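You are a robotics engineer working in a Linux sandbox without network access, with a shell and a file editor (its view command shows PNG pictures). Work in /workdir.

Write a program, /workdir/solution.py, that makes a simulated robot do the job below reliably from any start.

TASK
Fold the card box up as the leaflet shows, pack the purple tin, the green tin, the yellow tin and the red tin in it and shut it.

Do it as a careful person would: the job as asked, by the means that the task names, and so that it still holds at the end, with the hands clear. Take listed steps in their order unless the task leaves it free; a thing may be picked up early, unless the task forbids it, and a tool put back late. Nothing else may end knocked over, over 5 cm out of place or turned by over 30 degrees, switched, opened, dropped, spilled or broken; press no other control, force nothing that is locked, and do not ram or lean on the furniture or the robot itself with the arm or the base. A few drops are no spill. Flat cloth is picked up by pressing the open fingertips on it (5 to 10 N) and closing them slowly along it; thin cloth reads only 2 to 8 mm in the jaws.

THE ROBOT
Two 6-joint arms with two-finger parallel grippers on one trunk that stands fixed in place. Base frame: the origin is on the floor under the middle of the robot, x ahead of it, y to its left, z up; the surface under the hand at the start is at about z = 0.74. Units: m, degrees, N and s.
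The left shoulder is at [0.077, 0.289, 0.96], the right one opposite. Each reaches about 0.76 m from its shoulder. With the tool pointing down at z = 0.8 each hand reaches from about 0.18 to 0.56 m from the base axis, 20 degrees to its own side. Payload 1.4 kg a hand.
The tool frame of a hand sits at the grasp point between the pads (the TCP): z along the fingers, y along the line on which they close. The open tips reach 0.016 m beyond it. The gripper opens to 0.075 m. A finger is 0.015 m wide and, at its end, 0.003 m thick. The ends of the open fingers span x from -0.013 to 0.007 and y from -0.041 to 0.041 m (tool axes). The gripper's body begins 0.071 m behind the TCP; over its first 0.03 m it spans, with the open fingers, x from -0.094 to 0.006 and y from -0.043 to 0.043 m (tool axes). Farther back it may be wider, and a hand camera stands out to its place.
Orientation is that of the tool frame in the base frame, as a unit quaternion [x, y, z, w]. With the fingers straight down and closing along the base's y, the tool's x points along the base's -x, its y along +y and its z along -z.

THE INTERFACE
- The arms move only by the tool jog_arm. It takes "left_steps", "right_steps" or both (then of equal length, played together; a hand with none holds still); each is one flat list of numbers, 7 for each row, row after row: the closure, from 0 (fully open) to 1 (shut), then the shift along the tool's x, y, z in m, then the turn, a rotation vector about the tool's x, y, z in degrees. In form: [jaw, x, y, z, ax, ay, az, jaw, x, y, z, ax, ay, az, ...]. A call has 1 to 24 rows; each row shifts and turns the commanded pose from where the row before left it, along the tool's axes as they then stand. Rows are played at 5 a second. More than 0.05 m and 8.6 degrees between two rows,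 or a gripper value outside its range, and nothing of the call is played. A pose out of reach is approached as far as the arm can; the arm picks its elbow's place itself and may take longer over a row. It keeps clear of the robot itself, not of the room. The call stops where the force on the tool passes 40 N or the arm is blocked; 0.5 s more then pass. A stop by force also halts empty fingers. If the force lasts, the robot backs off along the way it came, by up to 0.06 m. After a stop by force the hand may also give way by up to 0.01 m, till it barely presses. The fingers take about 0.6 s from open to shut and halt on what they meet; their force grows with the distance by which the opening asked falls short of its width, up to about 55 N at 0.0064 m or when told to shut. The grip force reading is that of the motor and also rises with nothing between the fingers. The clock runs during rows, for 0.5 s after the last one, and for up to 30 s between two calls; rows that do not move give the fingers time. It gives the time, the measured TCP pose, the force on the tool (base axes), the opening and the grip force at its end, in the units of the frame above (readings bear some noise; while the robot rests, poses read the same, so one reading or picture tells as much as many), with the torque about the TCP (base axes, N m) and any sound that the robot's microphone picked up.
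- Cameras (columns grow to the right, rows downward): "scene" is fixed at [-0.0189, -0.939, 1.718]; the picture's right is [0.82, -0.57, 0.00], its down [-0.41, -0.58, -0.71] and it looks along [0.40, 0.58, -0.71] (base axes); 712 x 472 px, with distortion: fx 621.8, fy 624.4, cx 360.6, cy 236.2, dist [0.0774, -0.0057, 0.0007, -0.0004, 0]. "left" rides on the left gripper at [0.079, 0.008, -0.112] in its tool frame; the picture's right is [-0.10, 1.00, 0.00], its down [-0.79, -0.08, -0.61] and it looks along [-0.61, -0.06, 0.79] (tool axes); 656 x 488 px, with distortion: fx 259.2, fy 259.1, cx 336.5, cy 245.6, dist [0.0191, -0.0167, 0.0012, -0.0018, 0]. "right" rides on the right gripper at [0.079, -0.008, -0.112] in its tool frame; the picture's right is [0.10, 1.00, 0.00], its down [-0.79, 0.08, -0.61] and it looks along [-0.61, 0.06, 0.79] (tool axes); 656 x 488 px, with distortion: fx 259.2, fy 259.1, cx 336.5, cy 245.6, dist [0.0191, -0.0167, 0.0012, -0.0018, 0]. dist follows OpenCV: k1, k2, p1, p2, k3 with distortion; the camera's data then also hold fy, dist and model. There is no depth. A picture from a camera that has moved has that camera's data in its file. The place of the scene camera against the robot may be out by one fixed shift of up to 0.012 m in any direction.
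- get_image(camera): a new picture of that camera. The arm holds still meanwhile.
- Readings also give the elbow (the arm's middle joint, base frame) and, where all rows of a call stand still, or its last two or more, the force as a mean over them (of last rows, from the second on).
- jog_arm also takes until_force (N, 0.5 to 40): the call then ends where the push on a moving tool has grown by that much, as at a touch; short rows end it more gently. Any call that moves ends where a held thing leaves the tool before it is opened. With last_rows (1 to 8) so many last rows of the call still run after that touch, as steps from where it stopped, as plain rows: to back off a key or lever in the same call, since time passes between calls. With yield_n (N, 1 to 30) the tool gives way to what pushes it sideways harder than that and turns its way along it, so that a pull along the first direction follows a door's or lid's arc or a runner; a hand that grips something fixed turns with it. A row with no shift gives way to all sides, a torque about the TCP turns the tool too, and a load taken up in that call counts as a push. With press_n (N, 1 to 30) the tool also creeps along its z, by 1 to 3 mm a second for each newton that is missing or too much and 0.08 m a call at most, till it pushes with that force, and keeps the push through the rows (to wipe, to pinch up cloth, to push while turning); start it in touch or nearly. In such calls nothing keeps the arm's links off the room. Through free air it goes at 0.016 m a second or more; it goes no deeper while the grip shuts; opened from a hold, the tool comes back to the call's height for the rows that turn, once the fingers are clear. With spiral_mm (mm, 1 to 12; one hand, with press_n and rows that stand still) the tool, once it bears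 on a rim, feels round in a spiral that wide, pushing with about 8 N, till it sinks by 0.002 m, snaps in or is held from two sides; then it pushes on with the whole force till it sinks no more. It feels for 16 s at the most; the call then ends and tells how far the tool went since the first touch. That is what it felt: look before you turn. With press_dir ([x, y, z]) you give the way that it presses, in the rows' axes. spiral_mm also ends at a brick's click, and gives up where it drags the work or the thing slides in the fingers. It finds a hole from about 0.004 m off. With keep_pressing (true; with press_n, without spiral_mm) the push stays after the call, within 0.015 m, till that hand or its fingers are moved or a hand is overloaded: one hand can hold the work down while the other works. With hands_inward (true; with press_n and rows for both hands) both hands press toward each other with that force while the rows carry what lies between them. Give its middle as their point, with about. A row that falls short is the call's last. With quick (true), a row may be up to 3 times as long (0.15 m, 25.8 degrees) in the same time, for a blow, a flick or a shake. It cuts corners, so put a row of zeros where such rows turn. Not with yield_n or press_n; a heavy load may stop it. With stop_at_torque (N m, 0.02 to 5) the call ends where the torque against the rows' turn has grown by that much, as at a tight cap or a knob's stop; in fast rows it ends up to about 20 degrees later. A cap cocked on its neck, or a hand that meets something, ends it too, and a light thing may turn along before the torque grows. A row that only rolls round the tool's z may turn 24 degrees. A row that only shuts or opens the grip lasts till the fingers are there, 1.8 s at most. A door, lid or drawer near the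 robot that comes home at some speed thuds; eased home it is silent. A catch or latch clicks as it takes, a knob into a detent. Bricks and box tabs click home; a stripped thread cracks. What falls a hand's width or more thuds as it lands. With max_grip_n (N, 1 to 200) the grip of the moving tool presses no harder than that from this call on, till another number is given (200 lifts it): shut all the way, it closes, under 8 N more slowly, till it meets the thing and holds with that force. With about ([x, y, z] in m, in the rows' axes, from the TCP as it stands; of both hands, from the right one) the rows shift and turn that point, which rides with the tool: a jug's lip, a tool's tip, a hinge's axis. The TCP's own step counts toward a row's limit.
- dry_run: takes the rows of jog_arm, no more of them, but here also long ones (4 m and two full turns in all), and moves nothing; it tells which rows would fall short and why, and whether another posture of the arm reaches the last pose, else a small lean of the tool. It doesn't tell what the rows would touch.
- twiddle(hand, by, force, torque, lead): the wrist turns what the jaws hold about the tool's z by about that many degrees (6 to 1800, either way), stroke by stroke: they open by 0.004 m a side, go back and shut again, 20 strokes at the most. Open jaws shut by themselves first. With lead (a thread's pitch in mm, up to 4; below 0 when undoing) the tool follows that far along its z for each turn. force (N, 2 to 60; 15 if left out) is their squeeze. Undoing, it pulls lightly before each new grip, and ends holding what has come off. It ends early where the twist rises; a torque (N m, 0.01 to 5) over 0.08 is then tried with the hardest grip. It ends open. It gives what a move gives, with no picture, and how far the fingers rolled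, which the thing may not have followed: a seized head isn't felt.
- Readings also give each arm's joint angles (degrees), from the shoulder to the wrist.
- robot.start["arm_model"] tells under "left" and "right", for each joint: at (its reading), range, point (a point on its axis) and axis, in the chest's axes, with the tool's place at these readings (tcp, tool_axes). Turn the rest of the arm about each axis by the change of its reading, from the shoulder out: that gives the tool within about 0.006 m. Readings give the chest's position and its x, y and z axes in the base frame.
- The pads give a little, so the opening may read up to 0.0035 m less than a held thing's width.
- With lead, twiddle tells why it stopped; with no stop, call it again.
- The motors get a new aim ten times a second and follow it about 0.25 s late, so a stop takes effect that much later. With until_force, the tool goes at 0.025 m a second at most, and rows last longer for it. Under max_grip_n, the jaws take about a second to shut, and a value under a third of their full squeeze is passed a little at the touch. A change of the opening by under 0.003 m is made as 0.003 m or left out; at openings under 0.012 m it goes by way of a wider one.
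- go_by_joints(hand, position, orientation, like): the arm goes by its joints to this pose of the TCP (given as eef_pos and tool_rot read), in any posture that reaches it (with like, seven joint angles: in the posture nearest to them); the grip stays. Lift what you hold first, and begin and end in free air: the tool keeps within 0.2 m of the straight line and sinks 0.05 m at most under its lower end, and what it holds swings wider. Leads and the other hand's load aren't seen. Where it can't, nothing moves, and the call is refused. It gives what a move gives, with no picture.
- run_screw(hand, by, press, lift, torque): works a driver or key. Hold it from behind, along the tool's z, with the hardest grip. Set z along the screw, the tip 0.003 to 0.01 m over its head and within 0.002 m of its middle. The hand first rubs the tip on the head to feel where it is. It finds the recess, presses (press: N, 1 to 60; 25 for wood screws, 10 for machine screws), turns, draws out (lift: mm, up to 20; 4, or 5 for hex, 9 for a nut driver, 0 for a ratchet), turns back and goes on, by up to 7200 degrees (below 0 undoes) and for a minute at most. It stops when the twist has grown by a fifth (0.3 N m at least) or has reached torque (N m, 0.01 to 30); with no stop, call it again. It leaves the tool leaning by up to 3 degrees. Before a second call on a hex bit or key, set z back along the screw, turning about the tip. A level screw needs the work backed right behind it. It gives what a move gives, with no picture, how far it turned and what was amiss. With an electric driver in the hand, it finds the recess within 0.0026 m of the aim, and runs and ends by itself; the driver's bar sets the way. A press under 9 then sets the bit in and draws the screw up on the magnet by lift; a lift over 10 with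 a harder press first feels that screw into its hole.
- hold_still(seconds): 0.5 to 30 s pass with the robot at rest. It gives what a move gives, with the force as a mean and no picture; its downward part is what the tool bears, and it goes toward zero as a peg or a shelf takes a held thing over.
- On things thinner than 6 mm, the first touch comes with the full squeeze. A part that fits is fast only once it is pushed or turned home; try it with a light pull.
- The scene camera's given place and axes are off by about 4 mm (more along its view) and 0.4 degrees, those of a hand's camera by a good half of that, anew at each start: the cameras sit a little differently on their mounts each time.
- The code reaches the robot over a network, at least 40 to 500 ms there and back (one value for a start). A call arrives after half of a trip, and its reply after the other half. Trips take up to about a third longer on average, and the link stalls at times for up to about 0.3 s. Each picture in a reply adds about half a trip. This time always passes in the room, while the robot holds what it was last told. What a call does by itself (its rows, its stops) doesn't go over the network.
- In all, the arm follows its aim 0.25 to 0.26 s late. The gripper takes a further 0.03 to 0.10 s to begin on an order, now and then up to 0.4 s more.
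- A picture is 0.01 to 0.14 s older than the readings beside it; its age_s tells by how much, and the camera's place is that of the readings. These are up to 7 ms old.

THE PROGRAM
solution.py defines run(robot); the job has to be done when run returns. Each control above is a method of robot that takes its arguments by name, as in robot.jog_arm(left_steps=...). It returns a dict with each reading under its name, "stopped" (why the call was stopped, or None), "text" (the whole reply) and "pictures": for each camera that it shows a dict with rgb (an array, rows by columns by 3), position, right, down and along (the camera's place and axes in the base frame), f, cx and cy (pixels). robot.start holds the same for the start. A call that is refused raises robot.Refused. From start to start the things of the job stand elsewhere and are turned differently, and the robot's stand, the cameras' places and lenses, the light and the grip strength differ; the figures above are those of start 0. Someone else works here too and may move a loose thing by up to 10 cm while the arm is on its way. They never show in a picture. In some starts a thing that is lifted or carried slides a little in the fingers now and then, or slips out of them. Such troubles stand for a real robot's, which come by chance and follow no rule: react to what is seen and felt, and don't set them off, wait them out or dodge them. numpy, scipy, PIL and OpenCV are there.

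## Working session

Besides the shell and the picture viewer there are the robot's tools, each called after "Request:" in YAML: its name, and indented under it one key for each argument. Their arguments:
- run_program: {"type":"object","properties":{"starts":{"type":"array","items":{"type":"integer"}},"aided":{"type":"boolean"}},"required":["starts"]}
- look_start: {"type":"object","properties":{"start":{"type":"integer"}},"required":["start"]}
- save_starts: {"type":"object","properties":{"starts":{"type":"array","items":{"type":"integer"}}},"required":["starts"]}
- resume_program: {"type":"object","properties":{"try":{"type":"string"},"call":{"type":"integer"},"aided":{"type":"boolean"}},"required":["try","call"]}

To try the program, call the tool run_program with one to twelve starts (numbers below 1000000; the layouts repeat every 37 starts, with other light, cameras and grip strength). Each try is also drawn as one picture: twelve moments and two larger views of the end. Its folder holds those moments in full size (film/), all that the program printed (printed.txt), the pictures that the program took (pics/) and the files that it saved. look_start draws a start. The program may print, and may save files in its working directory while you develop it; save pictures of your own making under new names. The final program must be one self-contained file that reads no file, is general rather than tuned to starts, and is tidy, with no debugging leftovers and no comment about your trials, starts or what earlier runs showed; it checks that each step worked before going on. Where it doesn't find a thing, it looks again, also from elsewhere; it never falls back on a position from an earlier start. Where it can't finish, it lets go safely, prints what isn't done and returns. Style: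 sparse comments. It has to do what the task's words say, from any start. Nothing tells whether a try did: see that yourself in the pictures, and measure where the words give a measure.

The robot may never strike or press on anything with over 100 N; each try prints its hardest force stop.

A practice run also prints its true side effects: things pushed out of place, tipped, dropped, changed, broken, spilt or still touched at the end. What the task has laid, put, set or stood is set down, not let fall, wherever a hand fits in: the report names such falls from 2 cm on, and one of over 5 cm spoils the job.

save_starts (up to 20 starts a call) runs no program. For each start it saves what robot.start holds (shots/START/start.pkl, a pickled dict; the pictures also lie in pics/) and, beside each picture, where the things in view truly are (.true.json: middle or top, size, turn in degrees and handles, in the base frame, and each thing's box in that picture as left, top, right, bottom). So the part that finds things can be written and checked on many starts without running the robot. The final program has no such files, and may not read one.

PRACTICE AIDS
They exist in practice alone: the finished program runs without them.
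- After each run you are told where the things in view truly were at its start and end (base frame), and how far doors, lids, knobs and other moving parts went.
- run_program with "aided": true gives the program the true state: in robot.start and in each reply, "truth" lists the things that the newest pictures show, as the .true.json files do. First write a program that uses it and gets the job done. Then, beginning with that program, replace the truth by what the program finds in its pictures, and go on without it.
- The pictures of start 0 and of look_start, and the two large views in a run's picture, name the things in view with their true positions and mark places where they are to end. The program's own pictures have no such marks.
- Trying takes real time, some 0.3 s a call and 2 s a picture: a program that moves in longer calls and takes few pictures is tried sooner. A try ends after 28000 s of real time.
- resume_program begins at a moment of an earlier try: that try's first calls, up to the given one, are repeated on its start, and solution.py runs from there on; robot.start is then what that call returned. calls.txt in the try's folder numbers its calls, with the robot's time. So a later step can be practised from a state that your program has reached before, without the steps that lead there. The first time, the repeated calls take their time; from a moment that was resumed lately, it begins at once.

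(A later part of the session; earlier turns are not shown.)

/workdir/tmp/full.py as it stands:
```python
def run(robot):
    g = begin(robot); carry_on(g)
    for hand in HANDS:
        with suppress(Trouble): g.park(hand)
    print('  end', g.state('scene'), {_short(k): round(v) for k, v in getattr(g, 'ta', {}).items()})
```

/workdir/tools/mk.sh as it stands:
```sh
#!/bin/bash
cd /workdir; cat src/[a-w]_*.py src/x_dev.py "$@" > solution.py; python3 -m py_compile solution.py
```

```bash
cd /workdir; sed -n 1,280p src/f_acts.py
```

```text
def toe(R):
    """The lowest point of the shut fingertips, in the tool's frame."""
    return np.stack(np.broadcast_arrays(-0.5 + 7.5 * np.clip(-R[..., 2, 0] / 0.09, -1, 1), 0, 16), -1)


def table_of(rows, stage):
    """The columns of a table, read between its rows."""
    return [np.interp(stage, np.arange(len(rows)), column) for column in np.transpose(rows)]


Task = namedtuple('Task', 'hand poses cost conditions')
HOLD_GAPE, LIFT = 50.0, 68.0
FLAT_PANELS = ('base', 'front', 'top', 'back', 'lid')
ROLL = ('front', 'top', 'inner', 'near front ear', 'far front ear')
SIDES = ('near side', 'far side')
LATCHED = dict(zip(ROLL + SIDES, (90, 93, 87, 90, 90, 90, 90)))
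# For each kind of flap: where along its crease it is swept and at which leans of the tool; where the blank is pinned meanwhile.
UPRIGHT = [-15, -28, -8, -3, 3, 10]
SWEEPS = {'side': ([-50, -30, -10], UPRIGHT, [-30, -10, 10], [-10, 15, 40, 60]), 'inner': ([-15, 15], [-28, -35, -20], [-30, 0, 30], [100, 110]),
          'wing': ([-25, -5, 15, 30], UPRIGHT, [-25, 0, 25], [-200, -180, -160]), 'tuck': ([-30, 0, 30], UPRIGHT, [-25, 0, 25], [-200, -180, -160])}
# The front wall's three angles; then the tool's tilt, its opening, the fingertip's overlap and its push inward and up.
ROLLING = np.array([(0, 0, 0, 38, 0, 34, 0, 0), (0, 0, 0, 38, 0, 40, 2, 1), (4, 4, 52, 38, 0, 50, 5, 2.6), (26, 4, 52, 38, 0, 50, 5.2, 2),
                    (54, 4, 52, 38, 0, 50, 4.8, 0.3), (80, 4, 52, 38, 0, 50, 4.3, -1.5), (84, 4, 54, 39, 30, 40, 3.5, -1.5),
                    (87, 5, 63, 40, 48, 11, 3.2, -1.7), (88, 9, 72, 26, 45, 12, 1.8, -4), (88, 13, 89, 8, 41, 13, 0.8, -6),
                    (89, 18, 110, 0, 34, 13, 0.8, -7), (90, 40, 118, 0, 20, 15, 1, -4), (90, 58, 118, 0, 15, 10, 0, 0)], float)
# The back wall's and the lid's angles; the fingertip's place along the lid, its distance from it and its push; the tool's tilt.
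SHUTTING = np.array([(0, 0, 205, 42, 0, 38), (0, 0, 160, 34, 0, 38), (50, 3, 135, 12, 0.5, 38), (68, 6, 115, 2, 1, 38), (84, 10, 95, 1, 1.5, 38),
                     (90, 28, 80, 1, 2.5, 38), (90, 47, 72, 0, 3, 34), (90, 69, 70, 0, 3.5, 25), (90, 81, 70, 0, 11, 20), (90, 93, 70, 0, 11, 10)], float)


class Hands(Lookout):
    """The single folds and moves. Each is planned for the box as it now lies, yields, and is carried out when resumed."""

    def ground(self, name):
        """As the crease's frame, but on the underside of the card."""
        return self.box.but(dict(top=0, back=0, lid=0)).crease(name) @ shift(z=-CARD / 2)

    def holds(self, hand, xs, ys, push, box=None):
        """Ways to press on the blank with both fingertips."""
        x, y, roll, tilt = grid(xs, ys, np.arange(-180, 180, 30), [-55, -45, -35, -25, -12, 0, 12, 25, 35, 45, 55])
        R = self.box.pose @ shift(x, y, CARD) @ rz(roll) @ ry(tilt) @ DOWN
        conditions = dict(width=HOLD_GAPE, force=np.array([0, 0, -push]), point=toe(R), touch=FLAT_PANELS, box=box)
        return Task(hand, placed(R, toe(R)), abs(tilt) / 150 + 20 * ~self.on_table(R[..., :3, 3], 25), conditions)

    def extent(self, task, rows):
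        """The arm's bulk along these rows of the task and above their start."""
        return np.concatenate([self.bulk(task.hand, task.poses[rows], **rows_of(task.conditions, rows, len(task.poses))),
                               self.bulk(task.hand, shift(z=28) @ task.poses[rows, :1], HOLD_GAPE)], 2)

    def pair(self, work, hold, what, lever=None):
        """The best way for one hand to work while the other holds."""
        work, hold = (task._replace(cost=self.shaken(task.cost)) for task in (work, hold))
        scores = [self.rate(task.hand, task.poses, **task.conditions) for task in (work, hold)]
        a, b = shortlist(scores[0], work.cost, 240 // work.poses.shape[1]), shortlist(scores[1], hold.cost, 600)
        if len(a) == 0 or len(b) == 0:
            raise Unreachable(f'found no way for the {(hold if len(a) else work).hand} hand to {what}')
        ours, theirs = self.extent(work, a), self.extent(hold, b)
        score, cost = np.minimum.outer(scores[0][a], scores[1][b]), work.cost[a] + hold.cost[b].T + (lever(a, b) if lever else 0)
        # The room between the arms is worked out only for pairs that might still be the best.
        unchecked = np.ones(score.shape, bool)
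        while unchecked[best := np.unravel_index(np.argmax(merit(score, cost)), score.shape)]:
            i = best[0]
            some = np.lexsort((-merit(score[i], cost[i]), ~unchecked[i]))[:25]
            score[i, some], unchecked[i, some] = np.minimum(score[i, some], self.apart(ours[i:i + 1], theirs[some])[0]), False
        i, j = best
        self.planned(what, score[i, j], cost[i, j], 'work %.2f hold %.2f gap %.2f' % (scores[0][a[i]], scores[1][b[j]], self.apart(ours[i:i + 1], theirs[j:j + 1])[0, 0]))  #d
        if score[i, j] < 0.05:
            raise Unreachable(f'found no room for both hands to {what}')
        self.merits.append(merit(score, cost)[i, j])
        return a[i], hold.poses[b[j], 0]

    def approach(self, hand, pose, width):
        self.go(hand, pose, width)
        self.busy[hand] = 'works'
        return self.look(hand)

    def press(self, hand, pose, push, point=TIP):
        arm = self.arms[hand]
        self.land(hand, pose, point)
        pose = shift(*(apply(arm.pose, point) - apply(pose, point))) @ pose
        self.play(hand, [Step(pose, None, np.array([0, 0, -min(0.7 * push, 18)]), point)] * 3)
        self.keep(hand, push)

    def keep(self, hand, push):
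        """Brings the push of a hand that presses down to this force."""
        arm = self.arms[hand]
        for _ in range(4):
            lack = np.clip(push + arm.force[2], -9, min(9, push + 8 + arm.step.force[2]))
            if abs(lack) > 2:
                self.play(hand, [arm.step._replace(force=arm.step.force - [0, 0, lack])] * 3)

    def hold(self, hand, pose, push, side=np.zeros(3), height=25):
        arm = self.arms[hand]
        self.go(hand, shift(z=height) @ pose, HOLD_GAPE)
        self.busy[hand] = 'holds'
        self.press(hand, pose, push, toe(pose))
        if side.any():
            self.play(hand, [arm.step._replace(force=arm.step.force + side)])
        print('  hold', hand, apply(inv(self.box.pose) @ arm.pose, toe(pose)).round(), 'tilt %.0f' % np.degrees(np.arccos(-pose[2, 2])), arm.force.round())  #d

    def let_go(self, hand, rise=30):
        arm = self.arms[hand]
        self.busy.pop(hand, None)
        self.play(hand, [Step(arm.goal)] + [Step(T) for T in between(arm.goal, shift(z=rise) @ arm.goal)])

    def pry(self, name):
        """Starts a flat flap off the table: one fingertip presses behind the crease, the other pad turns the edge up."""
        G, length, touch = self.ground(name), LENGTHS[name], family(name) + (PANELS[name].parent, 'front')
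        spots, leans = ([-15, 0, 15], [27, 32, 37]) if name == 'inner' else ([-25, 0, 25], [17, 22, 27])
        if name in SIDES:
            spots, leans = spots + [-60, 60], leans + [32]
        v, facing, cant, most = grid(spots, [-1, 1], [-25, -12, 0, 12, 25], leans)
        lean = np.linspace(0, 1, 3) * (most + 3) - 3
        R = G @ shift(length - 69, v, CARD) @ ry(-lean) @ rx(cant) @ rz(90 * facing) @ DOWN
        heel = toe(R[:, :1]) + facing[..., None] * [0, 40, 0]
        cost = abs(cant) / 45 + (max(leans) - most) / 30 + (v / 100) ** 2 + 20 * ~self.on_table((G @ shift(length, v))[..., :3, 3], 16)
        conditions = dict(width=GAPE, force=along(G, -np.array([0, 5, 5]), 0, -28), point=heel, touch=touch, alone=True)
        hand, i = self.choose([self.rate(hand, placed(R, heel), **conditions) for hand in HANDS], cost, 'start the ' + name)
        arm, v, facing, cant, most, corner = self.arms[hand], v[i, 0], facing[i, 0], cant[i, 0], most[i, 0], heel[i, 0] * [1, 0, 1]
        yield
        self.park(OTHER[hand])
        print('  v', v, 'facing', facing, 'cant', cant, 'most', most)  #d

        def inner(width):
            return corner + [0, facing * (width / 2 + 2.5), 0]

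        def at(u, z, lean, point):
            return placed(G @ shift(u, v, z) @ ry(-lean) @ rx(cant) @ rz(90 * facing) @ DOWN, point)

        def bear(leans, width, gape, **options):
            self.play(hand, [Step(at(u, CARD, lean, inner(width)), gape, along(G, *force), inner(width)) for lean in leans], **options)

        outer = corner - [0, facing * GAPE / 2, 0]
        G = self.approach(hand, at(length + 8, 30, -3.5, outer), GAPE) @ G
        G = shift(z=self.land(hand, at(length + 8, 0, -3.5, outer), outer)) @ G
        u, v = apply(inv(G) @ arm.pose, inner(GAPE))[:2]
        force = np.array([0, 0, -20.0])
        for _ in range(2):
            bear([-2.8] * 3, GAPE, GAPE)
            force[2] -= np.clip(31 + arm.force[2], -10, 10)
        # The outer tip drags on the table till the hand leans enough. Each new limit makes the jaws take up their slack.
        widths = []  #d
        for n, lean in enumerate(np.r_[-2.8, -2.7:2.5:0.45]):
            before = arm.width
            bear([lean] * 5, min(length - u, GAPE), 0, max_grip_n=11 + n % 2)
            widths.append(arm.width)  #d
            if before - 0.8 < arm.width < length - u - 1.5:
                break
        widths.append(0)  #d
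        for n, lean in enumerate(np.arange(lean + 4.5, most + 2.4, 5)):
            before, force[0] = arm.width, -np.clip(lean + 2, 0, 5)
            force[2] -= 0.5 * np.clip(31 + arm.force[2], -6, 4) if lean < 14 else -2
            bear([lean - 3.3, lean - 1.6, lean, lean], arm.width, 0, max_grip_n=np.interp(lean, (12, 27), (11.7, 9.3)) + n % 2 * 0.3)
            widths.append(arm.width)  #d
            if arm.width < before - 9:
                self.setbacks += lean < 20
                break
        print('  u %.1f' % u, np.round(widths), self.state('scene'))  #d
        u, t = apply(inv(G) @ arm.pose, inner(arm.width))[0], np.linspace(0, 1, 9)[1:]
        easing = zip(lean * (1 - t) + 8 * t, np.interp(t, (0, 0.5), (arm.width, GAPE)), 0.7 * force * np.c_[(1 - t) ** 2, 0 * t, 1 - t * t])
        steps = [Step(at(u, CARD, lean, inner(width)), width, along(G, *push), inner(width)) for lean, width, push in easing]
        self.play(hand, steps + [Step(at(u, 30, 8, inner(GAPE)))] * 2, max_grip_n=200)

    def sweep(self, name, most):
        """One hand sweeps a started flap over while the other pins the panel that it hangs on."""
        hand, length, parent, G = 'left' if name == 'inner' else 'right', LENGTHS[name], PANELS[name].parent, self.ground(name)
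        rest, high, s = self.box.angles[name], 0.7 * length, np.sign(PANELS[name].hinge[0])

        def face(angle, r=length):
            return np.array([r * cos(angle) + 1.5 * sin(angle), 1.5 + r * sin(angle) - 1.5 * cos(angle)])

        # The fingertip's distance from the crease and its height; its push inward and down.
        low = np.clip(face(rest)[1] - 11, 2, high)
        under = face(rest)[1] - low
        way = [(face(rest)[0] + 12, low, 0, 0)] + [(face(rest)[0] + 1, low, push, 0) for push in (1, 3, 4.5)]
        way += [(*(face(a) + [2, -under]), 5, 0) for a in np.arange(rest + 6, 75, 6) if face(a)[1] - under < high]
        way += [(u, high, 5, 0) for u in np.arange(way[-1][0] - 7, -0.05 * length, -7)]
        upright = len(way)
        way += [(*face(a, min(0.74 * length, high / sin(a))), 5.5 * sin(a), -6 * cos(a)) for a in np.linspace(106, most, 2 + int((most - 106) / 10))]
        way = np.array(way)

        def eased(rest):
            """A crease that has been bent before resists only by degrees."""
            return np.clip((atan(way[:, 1], way[:, 0]) - rest) / 50, 0.15, 1)[:, None]

        way[:, 2:] *= eased(rest) if rest > 45 else 1
        back = [(u, z, 0.4 * push, 0) for u, z, push, _ in way[:3:-1] if u < 8] + [(15, high + 3, 0, 0), (25, 45, 0, 0), (25, 70, 0, 0)]
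        spots, leans, xs, ys = SWEEPS[name.split()[-1]]
        v, facing, lean, cant, wide = grid((s or 1) * np.array(spots), [-1, 1], leans, [-35, -20, -10, 0, 10, 20, 35], [0, 1])
        R = ry(-lean) @ rx(cant) @ rz(90 * facing) @ DOWN

        def steps(rows, i=slice(None)):
            u, z, push, down = np.transpose(rows)
            gape = wide[i] * np.interp(u, (-30, 0, 35), (30, 48, GAPE))
            nose = toe(G @ R[i]) + (facing[i] * np.where(wide[i], -gape / 2, 3))[..., None] * [0, 1, 0]
            return placed(G @ shift(u, v[i], z) @ R[i], nose), gape, along(G, -push, 0, -down), nose

        poses, gape, force, nose = steps(way[[0, 3, np.argmin(abs(way[:, 0] - 8)), -1]])
        conditions = dict(width=gape, force=force, point=nose, touch=family(name) + (parent,), box=self.box.but({name: np.array([rest, rest, 80, most])}))
        stubs = np.minimum(low - GAPE * sin(lean), way[-1, 1] - 30 * sin(lean)) < 6
        cost = (cant / 40) ** 2 + abs(lean - leans[0]) / 60 + np.where(wide, 99 * stubs - 0.15, 0.4 * (lean > -20))
        hold = self.holds(OTHER[hand], (s or 1) * np.array(xs), ys, 25, self.box.but({name: np.array([rest, 90, most])}))
        spot = apply(inv(G) @ hold.poses[:, 0], TIP)
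        i, pose = self.pair(Task(hand, poses, cost, conditions), hold, 'fold the ' + name, lambda a, b: abs(v[a] - spot[b, 1]) / 200 - spot[b, 0] / 400)
        yield
        print('  v', v[i], 'facing', facing[i], 'lean', lean[i], 'cant', cant[i], 'wide', wide[i])  #d
        G = self.approach(hand, shift(z=35) @ poses[i, 0], gape[i, 0]) @ G
        self.hold(OTHER[hand], pose, 25, along(G, 2, 0, 0))
        there, home = ([Step(*step) for step in zip(*steps(rows, i))] for rows in (way, back))
        self.play(hand, [Step(shift(z=z) @ there[0].pose) for z in (16, 6)] + there[:5])
        bias = self.follow(hand, there[5:upright], most=8, patience=3)
        bias = self.follow(hand, there[upright:] + there[-1:] * 2, np.clip(bias, -5, 5))
        print('  over', self.state('scene'))  #d
        # A crease that has been worked hard springs back less.
        again = [step._replace(force=share * step.force + share ** 3 * bias) for step, share in zip(there, eased(85))][-6:]
        again += [again[-1]._replace(force=again[-1].force + along(G, 0, 0, -5))] * 4
        arm = self.arms[hand]
        for stroke in [home[:6] + again] * 2 * (parent == 'base') + [home]:
            if apply(inv(G) @ arm.pose, there[-1].point)[0] < way[-1, 0] - 15:
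                print('  slipped over')  #d
                self.move(hand, shift(z=60) @ arm.pose)
                break
            self.play(hand, stroke)
            if stroke is not home: print('  worked', self.state('scene'), arm.force.round(), bias.round(), apply(inv(G) @ arm.pose, there[-1].point).round(1))  #d
        self.let_go(OTHER[hand])

    def fold_ear(self, name, most):
        """One finger sweeps the ear round while the other stays outside the side; the jaws then close on both."""
        side, front = PANELS[name].parent, 'front' in name
        hand, rest = 'left' if front else 'right', self.box.angles[name]
        box = self.box.but({side: max(self.box.angles[side], 85)})
        E = box.crease(name)
        inward = -np.sign(E[2, 1])
        H = E @ rx(90 * inward)
        angles = np.r_[rest - 24, rest - 12, np.linspace(rest, most, 17)]
        x = 42 * cos(angles) + 1.5 * sin(angles)
        y = 42 * sin(angles) - 1.5 * cos(angles) - np.interp(angles, (70, 100), (5, 0))
        gape = np.maximum(y + np.interp(angles, (118, 142), (25, 2.5)), 14)
        tilt, swing, cant = grid([30, 36, 42, 50], [-24, -12, 0, 12, 24], [-10, 0, 10])
        point = np.stack(np.broadcast_arrays(-8, -inward * gape / 2, 16), -1)
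        poses = placed(H @ shift(x, inward * y, 0) @ rz(swing * np.interp(angles, (60, 130), (1, 0.3))) @ rx(cant) @ ori(180, tilt, 180), point)
        push = np.interp(angles, (rest - 12, rest + 10, max(100, rest + 11), 140), (0, 0.8, 0.8, 0))
        force = along(H, -push * sin(angles), inward * push * cos(angles), 0)
        key = np.arange(0, len(angles), 3)
        conditions = dict(width=gape[key], force=force[key], point=point[key], touch=(name, side), box=box.but({name: np.maximum(angles[key], rest)}))
        cost = abs(tilt - 44) / 30 + abs(swing) / 60 + abs(cant) / 30
        hold = self.holds(OTHER[hand], [-30, 0, 30], [-30, -65, -112] if front else [20, 50], 20)
        i, pose = self.pair(Task(hand, poses[:, key], cost, conditions), hold, 'fold the ' + name)
        yield
        print('  tilt', tilt[i], 'swing', swing[i], 'cant', cant[i])  #d
        fix = self.approach(hand, shift(z=45) @ poses[i, 0], gape[0])
        steps = [Step(*step) for step in zip(fix @ poses[i], gape, force, point)]
        self.hold(OTHER[hand], pose, 20)
        self.play(hand, [Step(shift(z=20) @ steps[0].pose), steps[0]])
        self.follow(hand, steps + steps[-1:])
        print('  over', self.state(hand))  #d
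        back = [step._replace(force=np.zeros(3)) for step, angle in zip(steps, angles) if angle > 70][::-1]
        self.play(hand, back + [Step(shift(z=z) @ back[-1].pose) for z in (0, 20, 45)])
        self.let_go(OTHER[hand])

    def roll_front(self):
        """One finger rolls the front wall up and over the ears, then the other backs it from outside."""
        hand, G = 'left', self.ground('front')
        stage = np.arange(0.75, len(ROLLING) - 0.9, 0.25)
        *angles, tilt, gape, overlap, push, lift = table_of(ROLLING, stage)
        angles = [np.maximum(a, min(self.box.angles[name], most)) for name, a, most in zip(ROLL, angles, (0, 20, 60))]
        edge = apply(inv(G) @ self.box.but(dict(zip(ROLL, angles))).panel('inner'), [0, 194.5, 0])
        heading = np.maximum(sum(angles), 102 - tilt)
        u = edge[:, 0] - overlap * cos(heading) + np.interp(heading, (150, 200), (3, 0)) + 12 * (stage < 1)
        z = np.maximum(edge[:, 2] - overlap * sin(heading), 5)
        v, facing, last, first = grid([-35, -15, 15, 35, 50], [-1, 1], [-45, -34, -24, -15, 0, 15, 30], [-25, -12, 0, 12, 25])
        R = G @ shift(u, v, z) @ ry(tilt) @ rx(first + (last - first) * np.clip(1 + (stage - stage[-1]) / 1.5, 0, 1)) @ rz(90 * facing) @ DOWN
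        point = (facing * gape / 2)[..., None] * [0, 1, 0] + TIP
        poses, force = placed(R, point), along(G, -push, 0, lift)
        key = np.arange(1, len(stage), 4)
        box = self.box.but({name: a[key] for name, a in zip(ROLL, angles)})
        roll = Task(hand, poses[:, key], abs(first) / 60 + abs(last) / 250 + abs(v) / 250,
                    dict(width=gape[key], force=force[key], point=point[:, key], box=box, touch=ROLL + ('base',)))
```

```bash
cd /workdir; sed -n 281,544p src/f_acts.py
```

```text
        # Of the ways that end alike, only the best is tried with the other hand.
        score = self.rate(hand, roll.poses, **roll.conditions)[:, None]
        cost = (roll.cost + 2 * np.clip(1 - score, 0, None) + 99 * (score < 0.05)).reshape(-1, len(set(first.flat)))
        cost = np.where(cost > cost.min(1, keepdims=True), 99, cost).reshape(-1, 1)
        pressing = dict(width=15, force=-np.array([(0, 0, 12), (0, 0, 18), (0, 0, 0)]), touch=ROLL + ('base',), box=box.pick((0, [-1])))
        i, press = self.pair(Task(hand, shift(z=np.array([0, 42, 58])) @ poses[:, -1:], cost, pressing), self.ridge(), 'press the tabs home')
        same = (v == v[i]) & (facing == facing[i]) & (last == last[i])
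        i, pose = self.pair(roll._replace(cost=roll.cost + 99 * ~same), self.holds('right', [-20, 0, 20], [-65, -50, -35], 25), 'fold the front wall')
        yield
        print('  v', v[i], 'facing', facing[i], 'cant', first[i], last[i])  #d
        before = self.box.pose
        poses = self.approach(hand, poses[i, 0] @ shift(z=-35), 0) @ poses[i]
        self.hold('right', pose, 25)
        steps = [Step(*step) for step in zip(poses, gape, force, point[i])]
        self.move(hand, poses[0], pace=12)
        self.heard = ''
        bias = self.follow(hand, steps[:18])
        # Pushed too far in, the wall would swing the ears into the inner wall's way. Pressing them down takes force.
        bias = self.follow(hand, steps[18:32], bias, [0, 0, 0.15])
        self.follow(hand, [step for step in steps[32:] for _ in range(2)], bias, [0, 0, 0.7], 22)
        self.play(hand, [steps[-1]._replace(width=0)] * 5, max_grip_n=14)
        print('  rolled w %.1f' % self.arms[hand].width, self.heard, self.state('right'))  #d
        if not 4 < self.arms[hand].width < 20:
            raise Trouble('the front wall is not between the fingers')
        loose = self.box.angles
        self.box.angles = loose | LATCHED | dict(top=60, inner=120)
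        try:
            self.let_go('right')
            self.latch(self.box.pose @ inv(before) @ press)
        finally:
            self.box.angles = loose | (LATCHED if 'click' in self.heard else dict(front=45, top=30, inner=60))

    def ridge(self):
        """Ways to press on the front wall's top."""
        v, facing, swing, tilt, cant = grid([-71, -60, -48, 30, 50], [-1, 1], [-40, -20, 0, 20, 40], [-31, -22, -12, 0], [-45, -30, -15, 0, 7, 13, 22])
        R = self.ground('front') @ shift(-5, v, np.array([58, 85])) @ ry(tilt) @ rx(cant) @ rz(90 + 90 * facing + swing) @ DOWN
        conditions = dict(width=0, force=np.array([(0, 0, -34), (0, 0, 0)]), touch=ROLL, box=self.box.but(dict(front=90, top=60, inner=120)))
        return Task('right', placed(R, TIP), abs(tilt) / 80 + abs(cant) / 250 + abs(swing) / 150 + abs(v) / 400, conditions)

    def latch(self, pose):
        """The right hand presses on the wall's top while the left one, which pinches it, draws the tabs down into their slots."""
        left, right = self.arms['left'], self.arms['right']
        self.press('right', self.approach('right', shift(z=25) @ pose, 0) @ pose, 34)
        print('  pressed', apply(inv(self.ground('front')) @ right.pose, TIP).round(1), right.force.round(), self.heard, self.state('right'))  #d
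        pinch = left.goal
        for depth, pull in ((3, 8), (6, 13), (9, 14)):
            if self.heard.count('click') < 2:
                self.play('left', [Step(shift(z=-depth) @ pinch, 0, np.array([0, 0, -pull]))] * 3)
                print('  down', depth, 'w %.1f' % left.width, left.force.round(), right.force.round(), self.heard)  #d
                self.keep('right', 34)
        for grip in (4, 7, 10):
            if self.heard.count('click') < 2:
                self.play('left', [Step(shift(z=-5) @ pinch, 18)] * 4 * (grip == 4) + [Step(shift(z=-5) @ pinch, 0)] * 7, max_grip_n=grip)
                print('  light', grip, 'w %.1f' % left.width, right.force.round(), self.heard, self.state('right'))  #d
        pinch = left.pose
        self.play('left', [Step(pinch)] * 2)
        print('  clicked', self.state('right'))  #d
        # The tabs catch before the top lies flat, which takes both hands.
        ridge = shift(*along(self.box.pose, 0, -2, TABLE + 55 - apply(pinch, TIP)[2])) @ pinch
        self.play('left', [Step(pinch, 25)] * 3, max_grip_n=200)
        self.move('left', shift(z=14) @ ridge)
        self.play('left', [Step(left.goal, 0)] * 3)
        with suppress(Trouble):
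            self.press('left', ridge, 18)
        print('  both', apply(inv(self.ground('front')) @ left.pose, TIP).round(1), left.force.round(), right.force.round(), self.heard, self.state('right'))  #d
        self.play('left', [Step(left.goal, 30)] * 3, max_grip_n=200)
        self.let_go('left', 25)
        self.let_go('right')

    def tipped(self, angle):
        G = self.box.crease('back')
        return Box(G @ ry(angle) @ inv(G) @ self.box.pose, self.box.angles | {'back': angle})

    def fold_back(self):
        """The right hand pins the lid while a left fingertip tips the tray up onto its back wall."""
        hand, arm, rest = 'left', self.arms['left'], self.box.angles['back']
        angles = np.r_[rest, rest, rest, np.linspace(rest, 90, 21)]
        off, push = np.r_[14, 6, 0, np.zeros(21)], np.r_[0, 0, 3, np.full(21, 6.0)]
        trays = self.tipped(angles).pose
        v, roll, first, last, cant = grid([-30, 0, 30], [-180, -135, -90, -45, 0], [25, 35, 45], [0, 20, 40], [-30, -15, 0, 15, 30])
        R = self.box.pose @ rx(-(first + (last - first) * angles / 90)) @ ry(cant) @ rz(roll) @ DOWN
        R[..., :3, 3] = (trays @ shift(v, WALL + 5 + off, 33))[..., :3, 3]
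        poses, force = placed(R, TIP), along(trays, 0, -push, 0)
        key = [0, 3, 8, 13, 18, 23]
        work = Task(hand, poses[:, key], abs(cant) / 100 + abs(v) / 200 + abs(first - 45) / 100 + abs(last - 20) / 200 + abs(roll + 90) / 400,
                    dict(width=0, force=force[key], box=self.tipped(angles[key]), touch=ROLL))
        i, pose = self.pair(work, self.holds('right', [-20, 0, 20], [-235, -210, -185], 26, self.tipped(90)), 'fold the back wall')
        yield
        print('  v', v[i], 'roll', roll[i], 'tilt', first[i], last[i], 'cant', cant[i])  #d
        poses = self.approach(hand, shift(z=35) @ poses[i, 0], 0) @ poses[i]
        self.hold('right', pose, 26, along(self.box.pose, 0, 2, 0), 25 + 140 * sin(rest))
        self.move(hand, poses[0])
        self.play(hand, [Step(poses[k], 0, 0.8 * force[k]) for k in (1, 2, 3, 3, 3)])
        felt, meant = (norm(apply(inv(self.box.crease('back')) @ T, TIP)[::2]) for T in (arm.pose, poses[3]))
        print('  wall %.1f' % (felt - meant), self.tips())  #d
        poses = shift(*along(trays, 0, felt - meant, 0).T) @ poses
        steps = [Step(T, 0, f) for T, f in zip(poses, force)]
        self.follow(hand, steps[4:])
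        print('  over', self.state('scene'))  #d
        self.play(hand, [step._replace(force=step.force * k / 12) for k, step in list(enumerate(steps[11:]))[::-1]])
        self.move(hand, shift(*along(trays[11], 0, 25, 0)) @ poses[11])
        self.let_go('right', 130)
        over = shift(*along(trays, 0, -8, 26).T) @ poses
        self.move(hand, shift(z=40) @ arm.goal)
        self.move(hand, over[14])
        self.play(hand, [Step(T) for T in over[14:2:-1]])
        self.let_go(hand, 40)

    def press_flat(self):
        """Lays the lid down again for its flaps to be folded."""
        lid = self.holds('right', [-20, 0, 20], [-235, -210, -185], 8, self.box.but({'back': 0}))
        i, pose = self.pair(lid, self.holds('left', [-30, 0, 30], [20, 50], 15), 'lay the lid flat')
        yield
        self.hold('left', pose, 15)
        self.hold('right', lid.poses[i, 0], 8, height=25 + 160 * np.tan(np.radians(self.box.angles['back'])))
        self.let_go('right', 60)
        self.let_go('left', 60)

    def carry(self, wall, B):
        """Slides the box to the pose B by a wall that stands."""
        boxes = Box(np.array([self.box.pose, B]), self.box.angles)
        G = boxes.crease(wall) @ shift(-3.3 * (wall == 'front'))
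        v, facing, cant = grid([-45, -20, 0, 20, 45], [-1, 1], np.arange(-45, 46, 7.5))
        poses = placed(G @ shift(0, v, 28) @ rx(cant) @ rz(90 * facing) @ DOWN, TIP)
        scores = [self.rate(hand, poses, 25, box=boxes, touch=family(wall) + ROLL[3:], rise=45, alone=True) for hand in HANDS]
        hand, i = self.choose(scores, abs(cant) / 100 + abs(v) / 150, 'slide the box')
        poses = poses[i]
        yield
        self.park(OTHER[hand])
        poses[0] = self.approach(hand, shift(z=45) @ poses[0], 40) @ poses[0]
        self.move(hand, poses[0], pace=15)
        self.play(hand, [Step(poses[0], 0)] * 6, max_grip_n=20)
        self.move(hand, poses[1], pace=10, rest=2)
        self.lay(B)
        self.play(hand, [Step(poses[1], 35)] * 4, max_grip_n=200)
        self.let_go(hand, 45)

    def spot(self, hand, colour, place):
        """Where the tin is in the hand's own reckoning, if it is near that place."""
        view = self.picture(hand)
        pose, score = locate([view], tin_shape(colour), shift(*place), (20, 20, 0), (4, 2))
        self.record('tin', hand, view, (colour, pose, score))  #d
        if score < 0.15:
            raise Trouble(f'the {colour} tin is not where it should be')
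        return pose[:3, 3]

    def bring(self, colour, targets, costs):
        """Takes a tin to one of these places and sets it down."""
        place, rolls, tilts = self.tins.pop(colour), np.arange(-180, 180, 7.5), np.arange(-48, 49, 6)
        roll, tilt = grid(rolls, tilts)
        grips = shift(z=np.array([9, 9 + LIFT])) @ placed(rz(yaw_of(self.box.pose) + roll) @ ry(tilt) @ DOWN, TIP)
        gape = 66 if self.inside(place) else GAPE
        spots = [(place, gape)] + [(target, 62) for target in targets]
        scores = np.array([[self.rate(hand, shift(*spot) @ grips, width, rise=0, alone=True) for spot, width in spots] for hand in HANDS])
        self.tins[colour] = place
        # The tin is put down at the tilt at which it was taken, but the hand may turn on the way.
        target, putting, spin = (a[:, 0] for a in grid(range(len(targets)), range(len(grips)), range(-12, 13, 2)))
        taking = (putting + spin * len(tilts)) % len(grips)
        cost = abs(tilt[putting, 0]) / 80 + abs(spin) / 50 + costs[target]
        hand, i = self.choose(np.minimum(scores[:, 0, taking], scores[:, 1 + target, putting]), cost, f'move the {colour} tin')
        target = targets[target[i]]
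        (start, above), end = shift(*place) @ grips[taking[i]], shift(*target) @ grips[putting[i], 0]
        yield
        self.park(OTHER[hand])
        print('  roll', roll[putting[i]], 'tilt', tilt[putting[i]], 'spin', spin[i] * 7.5, 'to', apply(inv(self.box.pose), target).round())  #d
        self.go(hand, shift(z=-13) @ above, gape)
        del self.tins[colour]
        start = shift(*(self.spot(hand, colour, place) - place)) @ start
        self.move(hand, start, pace=10, rest=3)
        self.play(hand, [Step(start, 0)] * 7, max_grip_n=25)
        self.set_down(hand, [end, start, start])
        self.tins[colour] = self.spot(hand, colour, target)

    def set_down(self, hand, poses):
        """Stands the held tin at the first of these poses that works out, or else on what is under it."""
        arm = self.arms[hand]

        def lift():
            self.move(hand, shift(z=max(TABLE + 9 + LIFT - apply(arm.goal, TIP)[2], 0)) @ arm.goal, pace=15, rest=2)

        def holding():
            return abs(arm.width - 2 * TIN_RADIUS) < 4.5

        self.laden.add(hand)
        for pose in poses:
            with suppress(Trouble):
                if holding():
                    lift()
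                    self.go(hand, shift(z=LIFT) @ pose)
                    print('  held w %.1f' % arm.width)  #d
                    if pose is poses[0]:
                        self.look(hand)
                if holding():
                    self.land(hand, pose)
                break
        else:
            with suppress(Trouble):
                self.move(hand, shift(z=TABLE + 7 - apply(arm.goal, TIP)[2]) @ arm.goal, pace=8, until_force=8)
        self.laden.discard(hand)
        if not holding():
            raise Trouble('the tin is not in the fingers')
        self.play(hand, [Step(arm.goal, 62)] * 4, max_grip_n=200)
        lift()

    def shut(self):
        """A right fingertip sweeps the lid over and holds it ajar while a left finger pushes the tuck flap in behind the front wall."""
        stage = np.arange(0, len(SHUTTING) - 0.9, 0.25)
        back, lid, r, off, push, tilt = table_of(np.maximum(SHUTTING, [self.box.angles['back'], self.box.angles['lid'], 0, 0, 0, 0]), stage)
        box = self.box.but(dict(back=back, lid=lid))
        F = box.panel('lid')
        v, roll, most, cant = grid([-20, 0, 20], [0, 90, 180], [26, 32, 38], [-24, -12, 0, 12, 24])
        R = self.box.pose @ rx(np.minimum(tilt, most)) @ ry(cant) @ rz(roll) @ DOWN
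        R[..., :3, 3] = (F @ shift(v, -137.7 - r, -off - 2 * (stage < 6)))[..., :3, 3]
        poses, force = placed(R, TIP), along(F, 0, 0, push)
        key = np.arange(0, len(stage), 4)
        work = Task('right', poses[:, key], abs(cant) / 100 + abs(v) / 200 + (38 - most) / 60,
                    dict(width=0, force=force[key], box=box.pick((slice(None), key)), touch=('lid', 'tuck')))
        # The left fingertip first backs the front wall and then pushes: its place, the tool's tilt, its force inward and up.
        y, z, tip, shove, lift = np.transpose([(89, 42, 45, 0.5, 0), (114, 59, 15, 0, 0), (109, 59, 15, 0.5, 0), (104, 59, 15, 1.5, 0.5),
                                               (99, 59, 15, 2.5, 1), (94, 59, 15, 3.2, 1.3), (89, 59, 15, 3.8, 1.5), (84, 59, 16, 4.3, 1.7),
                                               (79, 59, 17, 4.8, 2), (75, 59, 18, 5, 2)])
        u, facing, lean = grid([-20, 0, 20], [0, 180], [-24, -12, 0, 12, 24])
        R = self.box.pose @ shift(u, y, z) @ rx(-tip) @ ry(lean) @ rz(facing) @ DOWN
        tucks, shove, key = placed(R, toe(R)), along(self.box.pose, 0, -shove, lift), [0, 1, 5, 9]
        ajar = self.box.but(dict(back=90, lid=69, tuck=np.array([60, 60, 75, 100])))
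        conditions = dict(width=0, force=shove[key], box=ajar, touch=ROLL + ('lid', 'tuck'))
        i, pose = self.pair(work, Task('left', tucks[:, key], abs(u) / 100 + abs(lean) / 60, conditions), 'shut the lid')
        j = np.argmin(abs(tucks[:, 0] - pose).sum((1, 2)))
        yield
        print('  v', v[i], 'roll', roll[i], 'tilt', most[i], 'cant', cant[i], 'L', u[j], facing[j], lean[j])  #d
        poses = self.approach('right', shift(z=30) @ poses[i, 0], 0) @ poses[i]
        away = shift(*along(self.box.pose, 0, 25, 0))
        tucks = self.approach('left', shift(z=25) @ away @ pose, 0) @ tucks[j]
        self.move('left', away @ tucks[0])
        self.move('left', tucks[0], force=shove[0], pace=6)
        loose = self.box.angles
        try:
            self.follow('right', [Step(T, 0, f) for T, f in zip(poses[:29], force)])
            print('  swept', self.tips(), self.state('left'))  #d
            slid = apply(self.arms['left'].pose, TIP) - apply(tucks[0], TIP)
            slid = shift(*along(self.box.pose, 0, slid @ self.box.pose[:3, 1] - 1, 0))
            self.box = Box(slid @ self.box.pose, loose | dict(back=90, lid=69))
            steps, tucks = ([Step(slid @ T, 0, f) for T, f in zip(*way)] for way in ((poses, force), (tucks, shove)))
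            self.follow('right', steps[28:29] * 4)
            self.move('left', away @ tucks[0].pose)
            self.move('left', tucks[1].pose, rest=2)
            print('  ready', self.tips(), self.state('left'))  #d
            bias = np.zeros(3)
            for k in (2, 4, 6, 8):
                self.play('right', [steps[28]._replace(force=steps[28].force * (1 + k / 6))] * 2)
                bias = self.follow('left', tucks[k:k + 2], bias)
                print('  push', k, self.tips(), self.state('left'))  #d
            self.follow('left', tucks[-1:] * 6, bias)
            print('  pushed', self.tips(), self.state('left'))  #d
            self.follow('right', steps[29:33] + steps[32:33] * 2)
            print('  down', self.tips(), self.state('left'))  #d
            self.play('left', [step._replace(force=np.zeros(3)) for step in tucks[-3:0:-2]])
            print('  off', self.tips(), self.state('left'))  #d
            self.follow('right', steps[33:] + steps[-1:] * 2)
            print('  home', self.tips(), self.state('left'))  #d
            self.let_go('right', 100)
        except Trouble:
            self.box.angles = loose | dict(back=30, lid=35)
            raise
```

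```bash
cd /workdir; cat src/e_eyes.py; cat tools/br.sh
```

```text
# The way, in the tool's axes, in which the camera has a clear view past the fingers.
GAZE = np.array([-0.235, 0, 0.972])
RAW_CAMERA, CAMERA, PLACE = [10] * 3 + [2.5] * 3, [2] * 3 + [0.5] * 3, [5, 5, 2]
# The table before the leaflet is no larger than this.
TABLE_SIZE = np.array([390, 750])
Sighting = namedtuple('Sighting', 'hand q box weight place lens')


def worth(fit):
    return fit.matched.sum() - 0.4 * fit.seen.sum() if sound(fit, 15) else 0


def offset(A, B):
    """How far the blank's outline lies apart in these two poses."""
    return norm(apply(A, RIM) - apply(B, RIM), axis=1).mean()


class Lookout(Rig):
    """Finds the things, calibrates the arms on the flat blank and keeps track of the box."""

    def __init__(self, robot):
        super().__init__(robot)
        self.sightings, self.places, self.top, self.doing = [], [], None, 'find the things'

    def view(self, hand, q=None, lens=None):
        arm, other = self.arms[hand], self.arms[OTHER[hand]]
        q = arm.links if q is None else q
        return View(lens or arm.lens, arm.camera(q), np.vstack([arm.balls(q, arm.width), other.balls(other.links, other.width)]), self.top)

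    def picture(self, hand):
        return self.view(hand, lens=self.call('get_image', camera=hand)['pictures'][hand])

    def sights(self, hand, targets, distances):
        """Joint angles in easy reach at which the hand's camera has one of the targets in plain view."""
        arm = self.arms[hand]
        index, roll, tilt, toward, far = (a[:, 0] for a in grid(range(len(targets)), range(-180, 180, 30), [12, 30, 45], range(0, 360, 45), distances))
        poses = placed(shift(*np.array(targets)[index].T) @ ori(roll, tilt, toward), arm.mount[:3, 3] + far[:, None] * GAZE)
        score = self.rate(hand, poses[:, None], GAPE, rise=0, alone=True)
        return arm.solve(poses[(score > 0.9) & (apply(poses, TIP)[:, 2] > TABLE + 45)])[0]

    def find_blank(self):
        guess = shift(390, -100, TABLE)
        for attempt in range(4):
            views = {hand: self.picture(hand) for hand in HANDS}
            places = [locate([view], box_shape(Box(guess), view), guess, (200, 260, 45), (15, 5))[0] for view in views.values()]
            fits = [fit_box(view, Box(place), RAW_CAMERA + [0] * 3, {}) for view, place in zip(views.values(), places)]
            best = np.argmax([fit.matched.sum() * sound(fit, 1) if fit else 0 for fit in fits])
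            if sound(fits[best], 85):
                self.box, self.places = Box(places[best]), [places[best]]
                for hand in (HANDS[best], HANDS[1 - best]):
                    self.calibrate(hand, views[hand].lens)
                return
            for hand, arm in self.arms.items():
                self.move(hand, shift(z=20) @ arm.goal @ rz(20 * (-1) ** attempt * (attempt + 1) * SIDE[hand]))
        raise Trouble('found no flat box')

    def survey(self):
        """Looks at the blank in postures as unlike as may be."""
        x, y = self.box.pose[:2, 3]
        self.fixtures.update(leaflet=leaflet_solid(shift(x + 130, y, TABLE)), wall=wall_solid(min(y - 350, -450)))
        for hand in ('right', 'left'):
            arm, taken = self.arms[hand], len(self.sightings)
            targets = apply(self.box.pose, [(0, y + 70 * SIDE[hand], 0) for y in (-70, 30)])
            options = self.sights(hand, targets, [230, 310])
            tried, scale = [arm.q], np.array([2, 2, 2, 1, 1, 0.6])
            while len(self.sightings) < taken + 7 and len(tried) < 12 and len(options):
                i = np.argmax(cdist(options * scale, tried * scale).min(1))
                q, options = options[i], np.delete(options, i, 0)
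                view = self.view(hand, q)
                if view.outline(self.box, view.pose).seen.sum() > 90:
                    tried.append(q)
                    with suppress(Trouble):
                        self.go(hand, arm.true(q))
                        self.calibrate(hand, self.picture(hand).lens)
            if len(self.sightings) < taken + 4:
                raise Trouble(f'the {hand} camera lost the flat box')

    def look_around(self):
        """Finds the leaflet, the table's edges and the tins."""
        x, y = self.box.pose[:2, 3]
        views = [View(s.lens, self.arms[s.hand].camera(s.q), self.arms[s.hand].balls(s.q, GAPE)) for s in self.sightings]
        for hand in HANDS:
            with suppress(Trouble):
                self.park(hand)
        scene = self.call('get_image', camera='scene')['pictures']['scene']
        wide = views + [View(scene, camera_pose(scene), np.vstack([arm.balls(arm.q, arm.width) for arm in self.arms.values()]))]
        foot = self.seek('leaflet', wide, leaflet_shape(), shift(x + 200, y, TABLE), (120, 180, 12), (10, 3))
        # The table reaches at least as far as the blank.
        blank = apply(self.box.pose, RIM)
        edges = []
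        for heading, least in ((180, x - 130), (-90, blank[:, 1].min() + 20), (90, blank[:, 1].max() + 40)):
            axis = heading % 180 // 90
            guess = shift(*((least, y) if axis == 0 else (x, least)), TABLE) @ rz(heading) @ shift(80)
            pose, score = locate(wide, edge_shape(150 if axis else 280), guess, (130 * (1 - axis), 130 * axis, 0))
            print('  edge', heading, pose[:2, 3].round(), '%.2f' % score)  #d
            edges.append(pose[axis, 3] if score > 0.15 else least)
        low, high = np.array([edges[:2], (foot[0, 3], edges[2])])
        self.top = np.array([np.maximum(low, high - TABLE_SIZE), (high[0], min(high[1], low[1] + TABLE_SIZE[1]))])
        self.fixtures.update(leaflet=leaflet_solid(foot), wall=wall_solid(edges[1] - 20))
        views += self.glance(np.r_[self.top[1] - [130, 70], TABLE])
        for colour in HUES:
            self.find_tin(colour, views)

    def calibrate(self, hand, lens):
        arm = self.arms[hand]
        view = self.view(hand, lens=lens)
        fit = fit_box(view, self.box, RAW_CAMERA + [0] * 3, {})
        if not sound(fit, 70):
            place = locate([view], box_shape(self.box, view), self.box.pose, (130, 130, 30))[0]
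            fit = fit_box(view, Box(place), RAW_CAMERA + [0] * 3, {})
            if not sound(fit, 70):
                return
            if norm((place - self.box.pose)[:2, 3]) > 25:
                self.box = Box(place)
                self.places.append(place)
        weight = np.linalg.cholesky(inv(fit.covariance[:6, :6] + np.diag([1.0] * 3 + [0.17 ** 2] * 3))).T
        self.sightings.append(Sighting(hand, arm.q.copy(), inv(fit.camera) @ fit.box.pose, weight, len(self.places) - 1, lens))

        def unpack(z):
            return dict(zip(HANDS, z[:36].reshape(2, 18))), np.array(self.places) @ shift(z[36::3], z[37::3]) @ rz(z[38::3])

        def residual(z):
            cal, places = unpack(z)
            misses = [s.weight @ untwist(s.box @ inv(places[s.place]) @ self.arms[s.hand].camera(s.q, cal[s.hand])) for s in self.sightings]
            return np.concatenate([z[:36] / np.tile(CAL_SPREAD, 2)] + misses)

        guess = np.concatenate([self.arms[h].cal for h in HANDS] + [np.zeros(3 * len(self.places))])
        z = least_squares(residual, guess, loss='soft_l1', f_scale=2.0, x_scale=np.r_[CAL_SPREAD, CAL_SPREAD, [5, 5, 1] * len(self.places)], max_nfev=8).x
        print('  cal', hand, fit.matched.sum(), fit.seen.sum(), untwist(inv(view.pose) @ fit.camera).round(1), 'rms %.2f' % residual(z)[36:].std())  #d
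        cal, places = unpack(z)
        self.box.pose, self.places = places[-1], list(places)
        for arm in self.arms.values():
            arm.cal = cal[arm.hand]

    def glance(self, target):
        """A picture of a place from as steep above as may be, if there is one to be had."""
        hand = 'left' if target[1] > -80 else 'right'
        arm, options = self.arms[hand], self.sights(hand, [target], [260, 330])
        if len(options) == 0:
            return []
        steepness = -unit(target - arm.camera(options)[:, :3, 3])[:, 2]
        try:
            self.go(hand, arm.true(options[np.argmax(steepness - norm(options - arm.q, axis=1) / 1000)]), GAPE)
        except Trouble:
            self.withdraw()
        return [self.picture(hand)]

    def seek(self, what, views, shape, guess, spans, steps=(10, 3), likely=()):
        """Finds a thing in the pictures at hand, or else in new ones from elsewhere."""
        views = list(views)
        around = guess[:3, 3] + np.r_[spans[:2], 0] * [(0, 0.7, 0), (-0.3, 0, 0), (0, -0.6, 0), (0.4, 0.6, 0), (-0.5, 0.6, 0), (0.4, -0.2, 0)]
        for target in [None, *likely, *around]:
            views += [] if target is None else self.glance(target)
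            pose, score = locate(views, shape, guess, spans, steps) if views else (guess, 0)
            print('  seek', what, pose[:2, 3].round(), '%.2f' % score)  #d
            if score > 0.15:
                return pose
        raise Trouble('found no ' + what)

    def find_tin(self, colour, views=(), likely=()):
        spans = np.r_[(self.top[1] - self.top[0]) / 2 + [30, 60], 0]
        guess = shift(*self.top.mean(0) + [30, 0], TABLE)
        self.tins[colour] = self.seek(colour + ' tin', views, tin_shape(colour), guess, spans, (7, 3), likely)[:3, 3]

    def on_table(self, points, margin):
        return ((points[..., :2] > self.top[0] + margin) & (points[..., :2] < self.top[1] + [99, -margin])).all(-1)

    def doubts(self, loose=()):
        bent = [name for name, angle in self.box.angles.items() if angle or (name.endswith('ear') and self.box.angles[PANELS[name].parent] > 40)]
        return {name: 3 for name in bent + ['lid'] * ('back' in bent)} | {name: 4 for name in loose}

    def inside(self, place):
        return abs(apply(inv(self.box.pose), place)[:2]).max() < 62

    def lay(self, pose):
        """The box is now there, and the tins in it have gone along."""
        self.tins.update({colour: apply(pose @ inv(self.box.pose), place) for colour, place in self.tins.items() if self.inside(place)})
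        self.box.pose = pose

    def accept(self, fit):
        self.lay(fit.box.pose)
        least = {name: -40 if name.endswith('ear') else 0 for name in PANELS} | (dict(back=0.5, lid=-5) if self.box.angles['back'] else {})
        self.box = Box(fit.box.pose, {name: max(float(angle), least[name]) for name, angle in fit.box.angles.items()})

    def refit(self, view, doubts, without=()):
        """Fits the box where it was, or where it has been moved to."""
        best = fit_box(view, self.box, CAMERA + PLACE, doubts, without)
        if sound(best, 25, share=0.76):
            return best
        wide = fit_box(view, self.box, CAMERA + [18, 18, 4], doubts, without)
        for pose in [locate([view], box_shape(self.box, view), self.box.pose, (130, 130, 30))[0]] + ([wide.box.pose] if wide else []):
            fit = fit_box(view, Box(pose, self.box.angles), CAMERA + PLACE, doubts, without)
            if worth(fit) > 1.1 * worth(best) + 4:
                best = fit
        return best

    def look(self, hand):
        """Looks at the box from where the hand is about to work. Gives the move that sets planned poses right."""
        view = self.picture(hand)
        fit = self.refit(view, self.doubts())
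        self.record('look', hand, view, fit)  #d
        if not sound(fit, 15):
            if fit and fit.matched.sum() < 0.4 * fit.seen.sum() > 16:
                raise Trouble('the box does not look as it did')
            return np.eye(4)
        if offset(self.box.pose, fit.box.pose) > 14:
            self.lay(fit.box.pose)
            raise Trouble('the box has been moved')
        error = view.pose @ inv(fit.camera) @ fit.box.pose @ inv(self.box.pose)
        tip = apply(self.arms[hand].pose, TIP) - [0, 0, 25]
        self.lay(fit.box.pose)
        return placed(shift(*apply(error, tip)) @ rz(yaw_of(error)), tip)

    def vantage(self, names, tried):
        """The hand and posture from which these creases and the box's place would be measured best."""
        wanted = moved_by(names) if names else moved_by(['base'])
        target = rim_points(panel_poses(self.box, np.eye(4)))[0][wanted].mean(0)
        target += 0.25 * (self.box.pose[:3, 3] - target)
        doubts, rated = self.doubts(names) | {name: 30 for name in names}, []
        spread = np.r_[CAMERA, PLACE, list(doubts.values())]
        for hand, arm in self.arms.items():
            options = self.sights(hand, [target], [210, 280])
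            for q in np.random.default_rng(len(tried)).permutation(options)[:22]:
                view = self.view(hand, q)
                outline = view.outline(self.box, view.pose)
                J = slopes(view, self.box, view.pose, list(doubts), np.zeros(len(spread)), outline)
                weight = np.where(outline.on_table, 0.3, np.where(CUT & (outline.cut > 1.5), 0.2, 0.02))[outline.seen]
                left = np.sqrt(np.diag(inv(J.T @ (J * weight[:, None]) + np.diag(spread ** -2.0))))
                cost = sum(left[9 + list(doubts).index(name)] for name in names) / max(len(names), 1) + left[6:9].sum() / 3
                cost += 20 / (1 + np.sum(outline.seen & wanted & CUT)) + 200 / (1 + outline.seen.sum()) + norm(q - arm.q) / 250
                cost += 3 * np.clip(1 - np.median(outline.slant[wanted]) / 0.35, 0, 1) * bool(names)
                rated.append((cost + 5 * sum(norm(view.pose[:3, 3] - eye) < 100 for eye in tried), hand, q))
        if not rated:
            raise Trouble('found no place to look from')
        return min(rated, key=lambda option: option[0])[1:]

    def inspect(self, *scans):
        """Measures the box's place and some creases. Each scan gives rows of angles that these might have."""
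        names, tried, fits = [name for angles in scans for name in angles], [], []

        def alike(a, b, angle):
            return offset(a.pose, b.pose) < 12 and all(abs(a.angles[name] - b.angles[name]) < angle for name in names)

        for _ in range(6):
            hand, q = self.vantage(names, tried)
            tried.append(self.arms[hand].camera(q)[:3, 3])
            try:
                self.go(hand, self.arms[hand].true(q))
            except Trouble:
                self.withdraw()
                continue
            view = self.picture(hand)
            fit = self.measure(view, scans)
            self.record('inspect', hand, view, fit, scans)  #d
            if sound(fit, 30) and all(sound(fit, 6, moved_by(angles), 0.4) for angles in scans):
                # What is faint or unlooked for has to be seen twice.
                plain = all(sound(fit, 6, moved_by(angles), 0.62) for angles in scans) and alike(fit.box, self.box, 13)
                agreeing = [earlier for earlier in fits if alike(fit.box, earlier.box, 7)]
                if plain or agreeing:
                    return self.accept(fit)
                fits.append(fit)
        if not fits:
            raise Trouble('could not make out the box')
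        self.accept(max(fits, key=worth))

    def measure(self, view, scans):
        names = [name for angles in scans for name in angles]
        steady = {name: doubt for name, doubt in self.doubts().items() if name not in names}
        fit, expected = self.refit(view, steady, names), fit_box(view, self.box, CAMERA + PLACE, self.doubts(names))
        if not sound(fit, 20):
            return expected
        box = fit.box
        for i, angles in enumerate(scans):
            box = box.but(scan(view, box, fit.camera, angles, [name for later in scans[i + 1:] for name in later]))
        fit = fit_box(view, box, CAMERA + PLACE, self.doubts(names))
        return max(fit, expected, key=worth)
#!/bin/bash
# tools/br.sh RUN: one line per act
grep -v "^  cal \|^  seek\|^  edge\|checkpoint\|^  astray\|^  lag\|^   lag\|^  plan\|^  v \|^  tilt\|^  hold\|^  land\|^  roll \|^  why\|^  held\|^  ready\|^  push \|^  off\|^  down l\|^gauge\|^ slid" /workdir/runs/$1/log.txt | sed 's/  */ /g; s/\[ /[/g; s/\. / /g; s/\.\]/]/g; s/== fold the/==/; s/inspect/I/; s/ fix \[[^]]*\]//; s/ d([^)]*)~\?//; s/ left / l /; s/ right / r /' | grep -v "^ look #" | sed -n "/${2:-.}/,\$p" | cut -c1-${3:-95} | awk '/^==/ {printf "\n%s", $0; next} {printf " |%s", $0}'; echo
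```

```bash
cd /workdir; tools/mk.sh tmp/full.py
```

```text
(no output)
```

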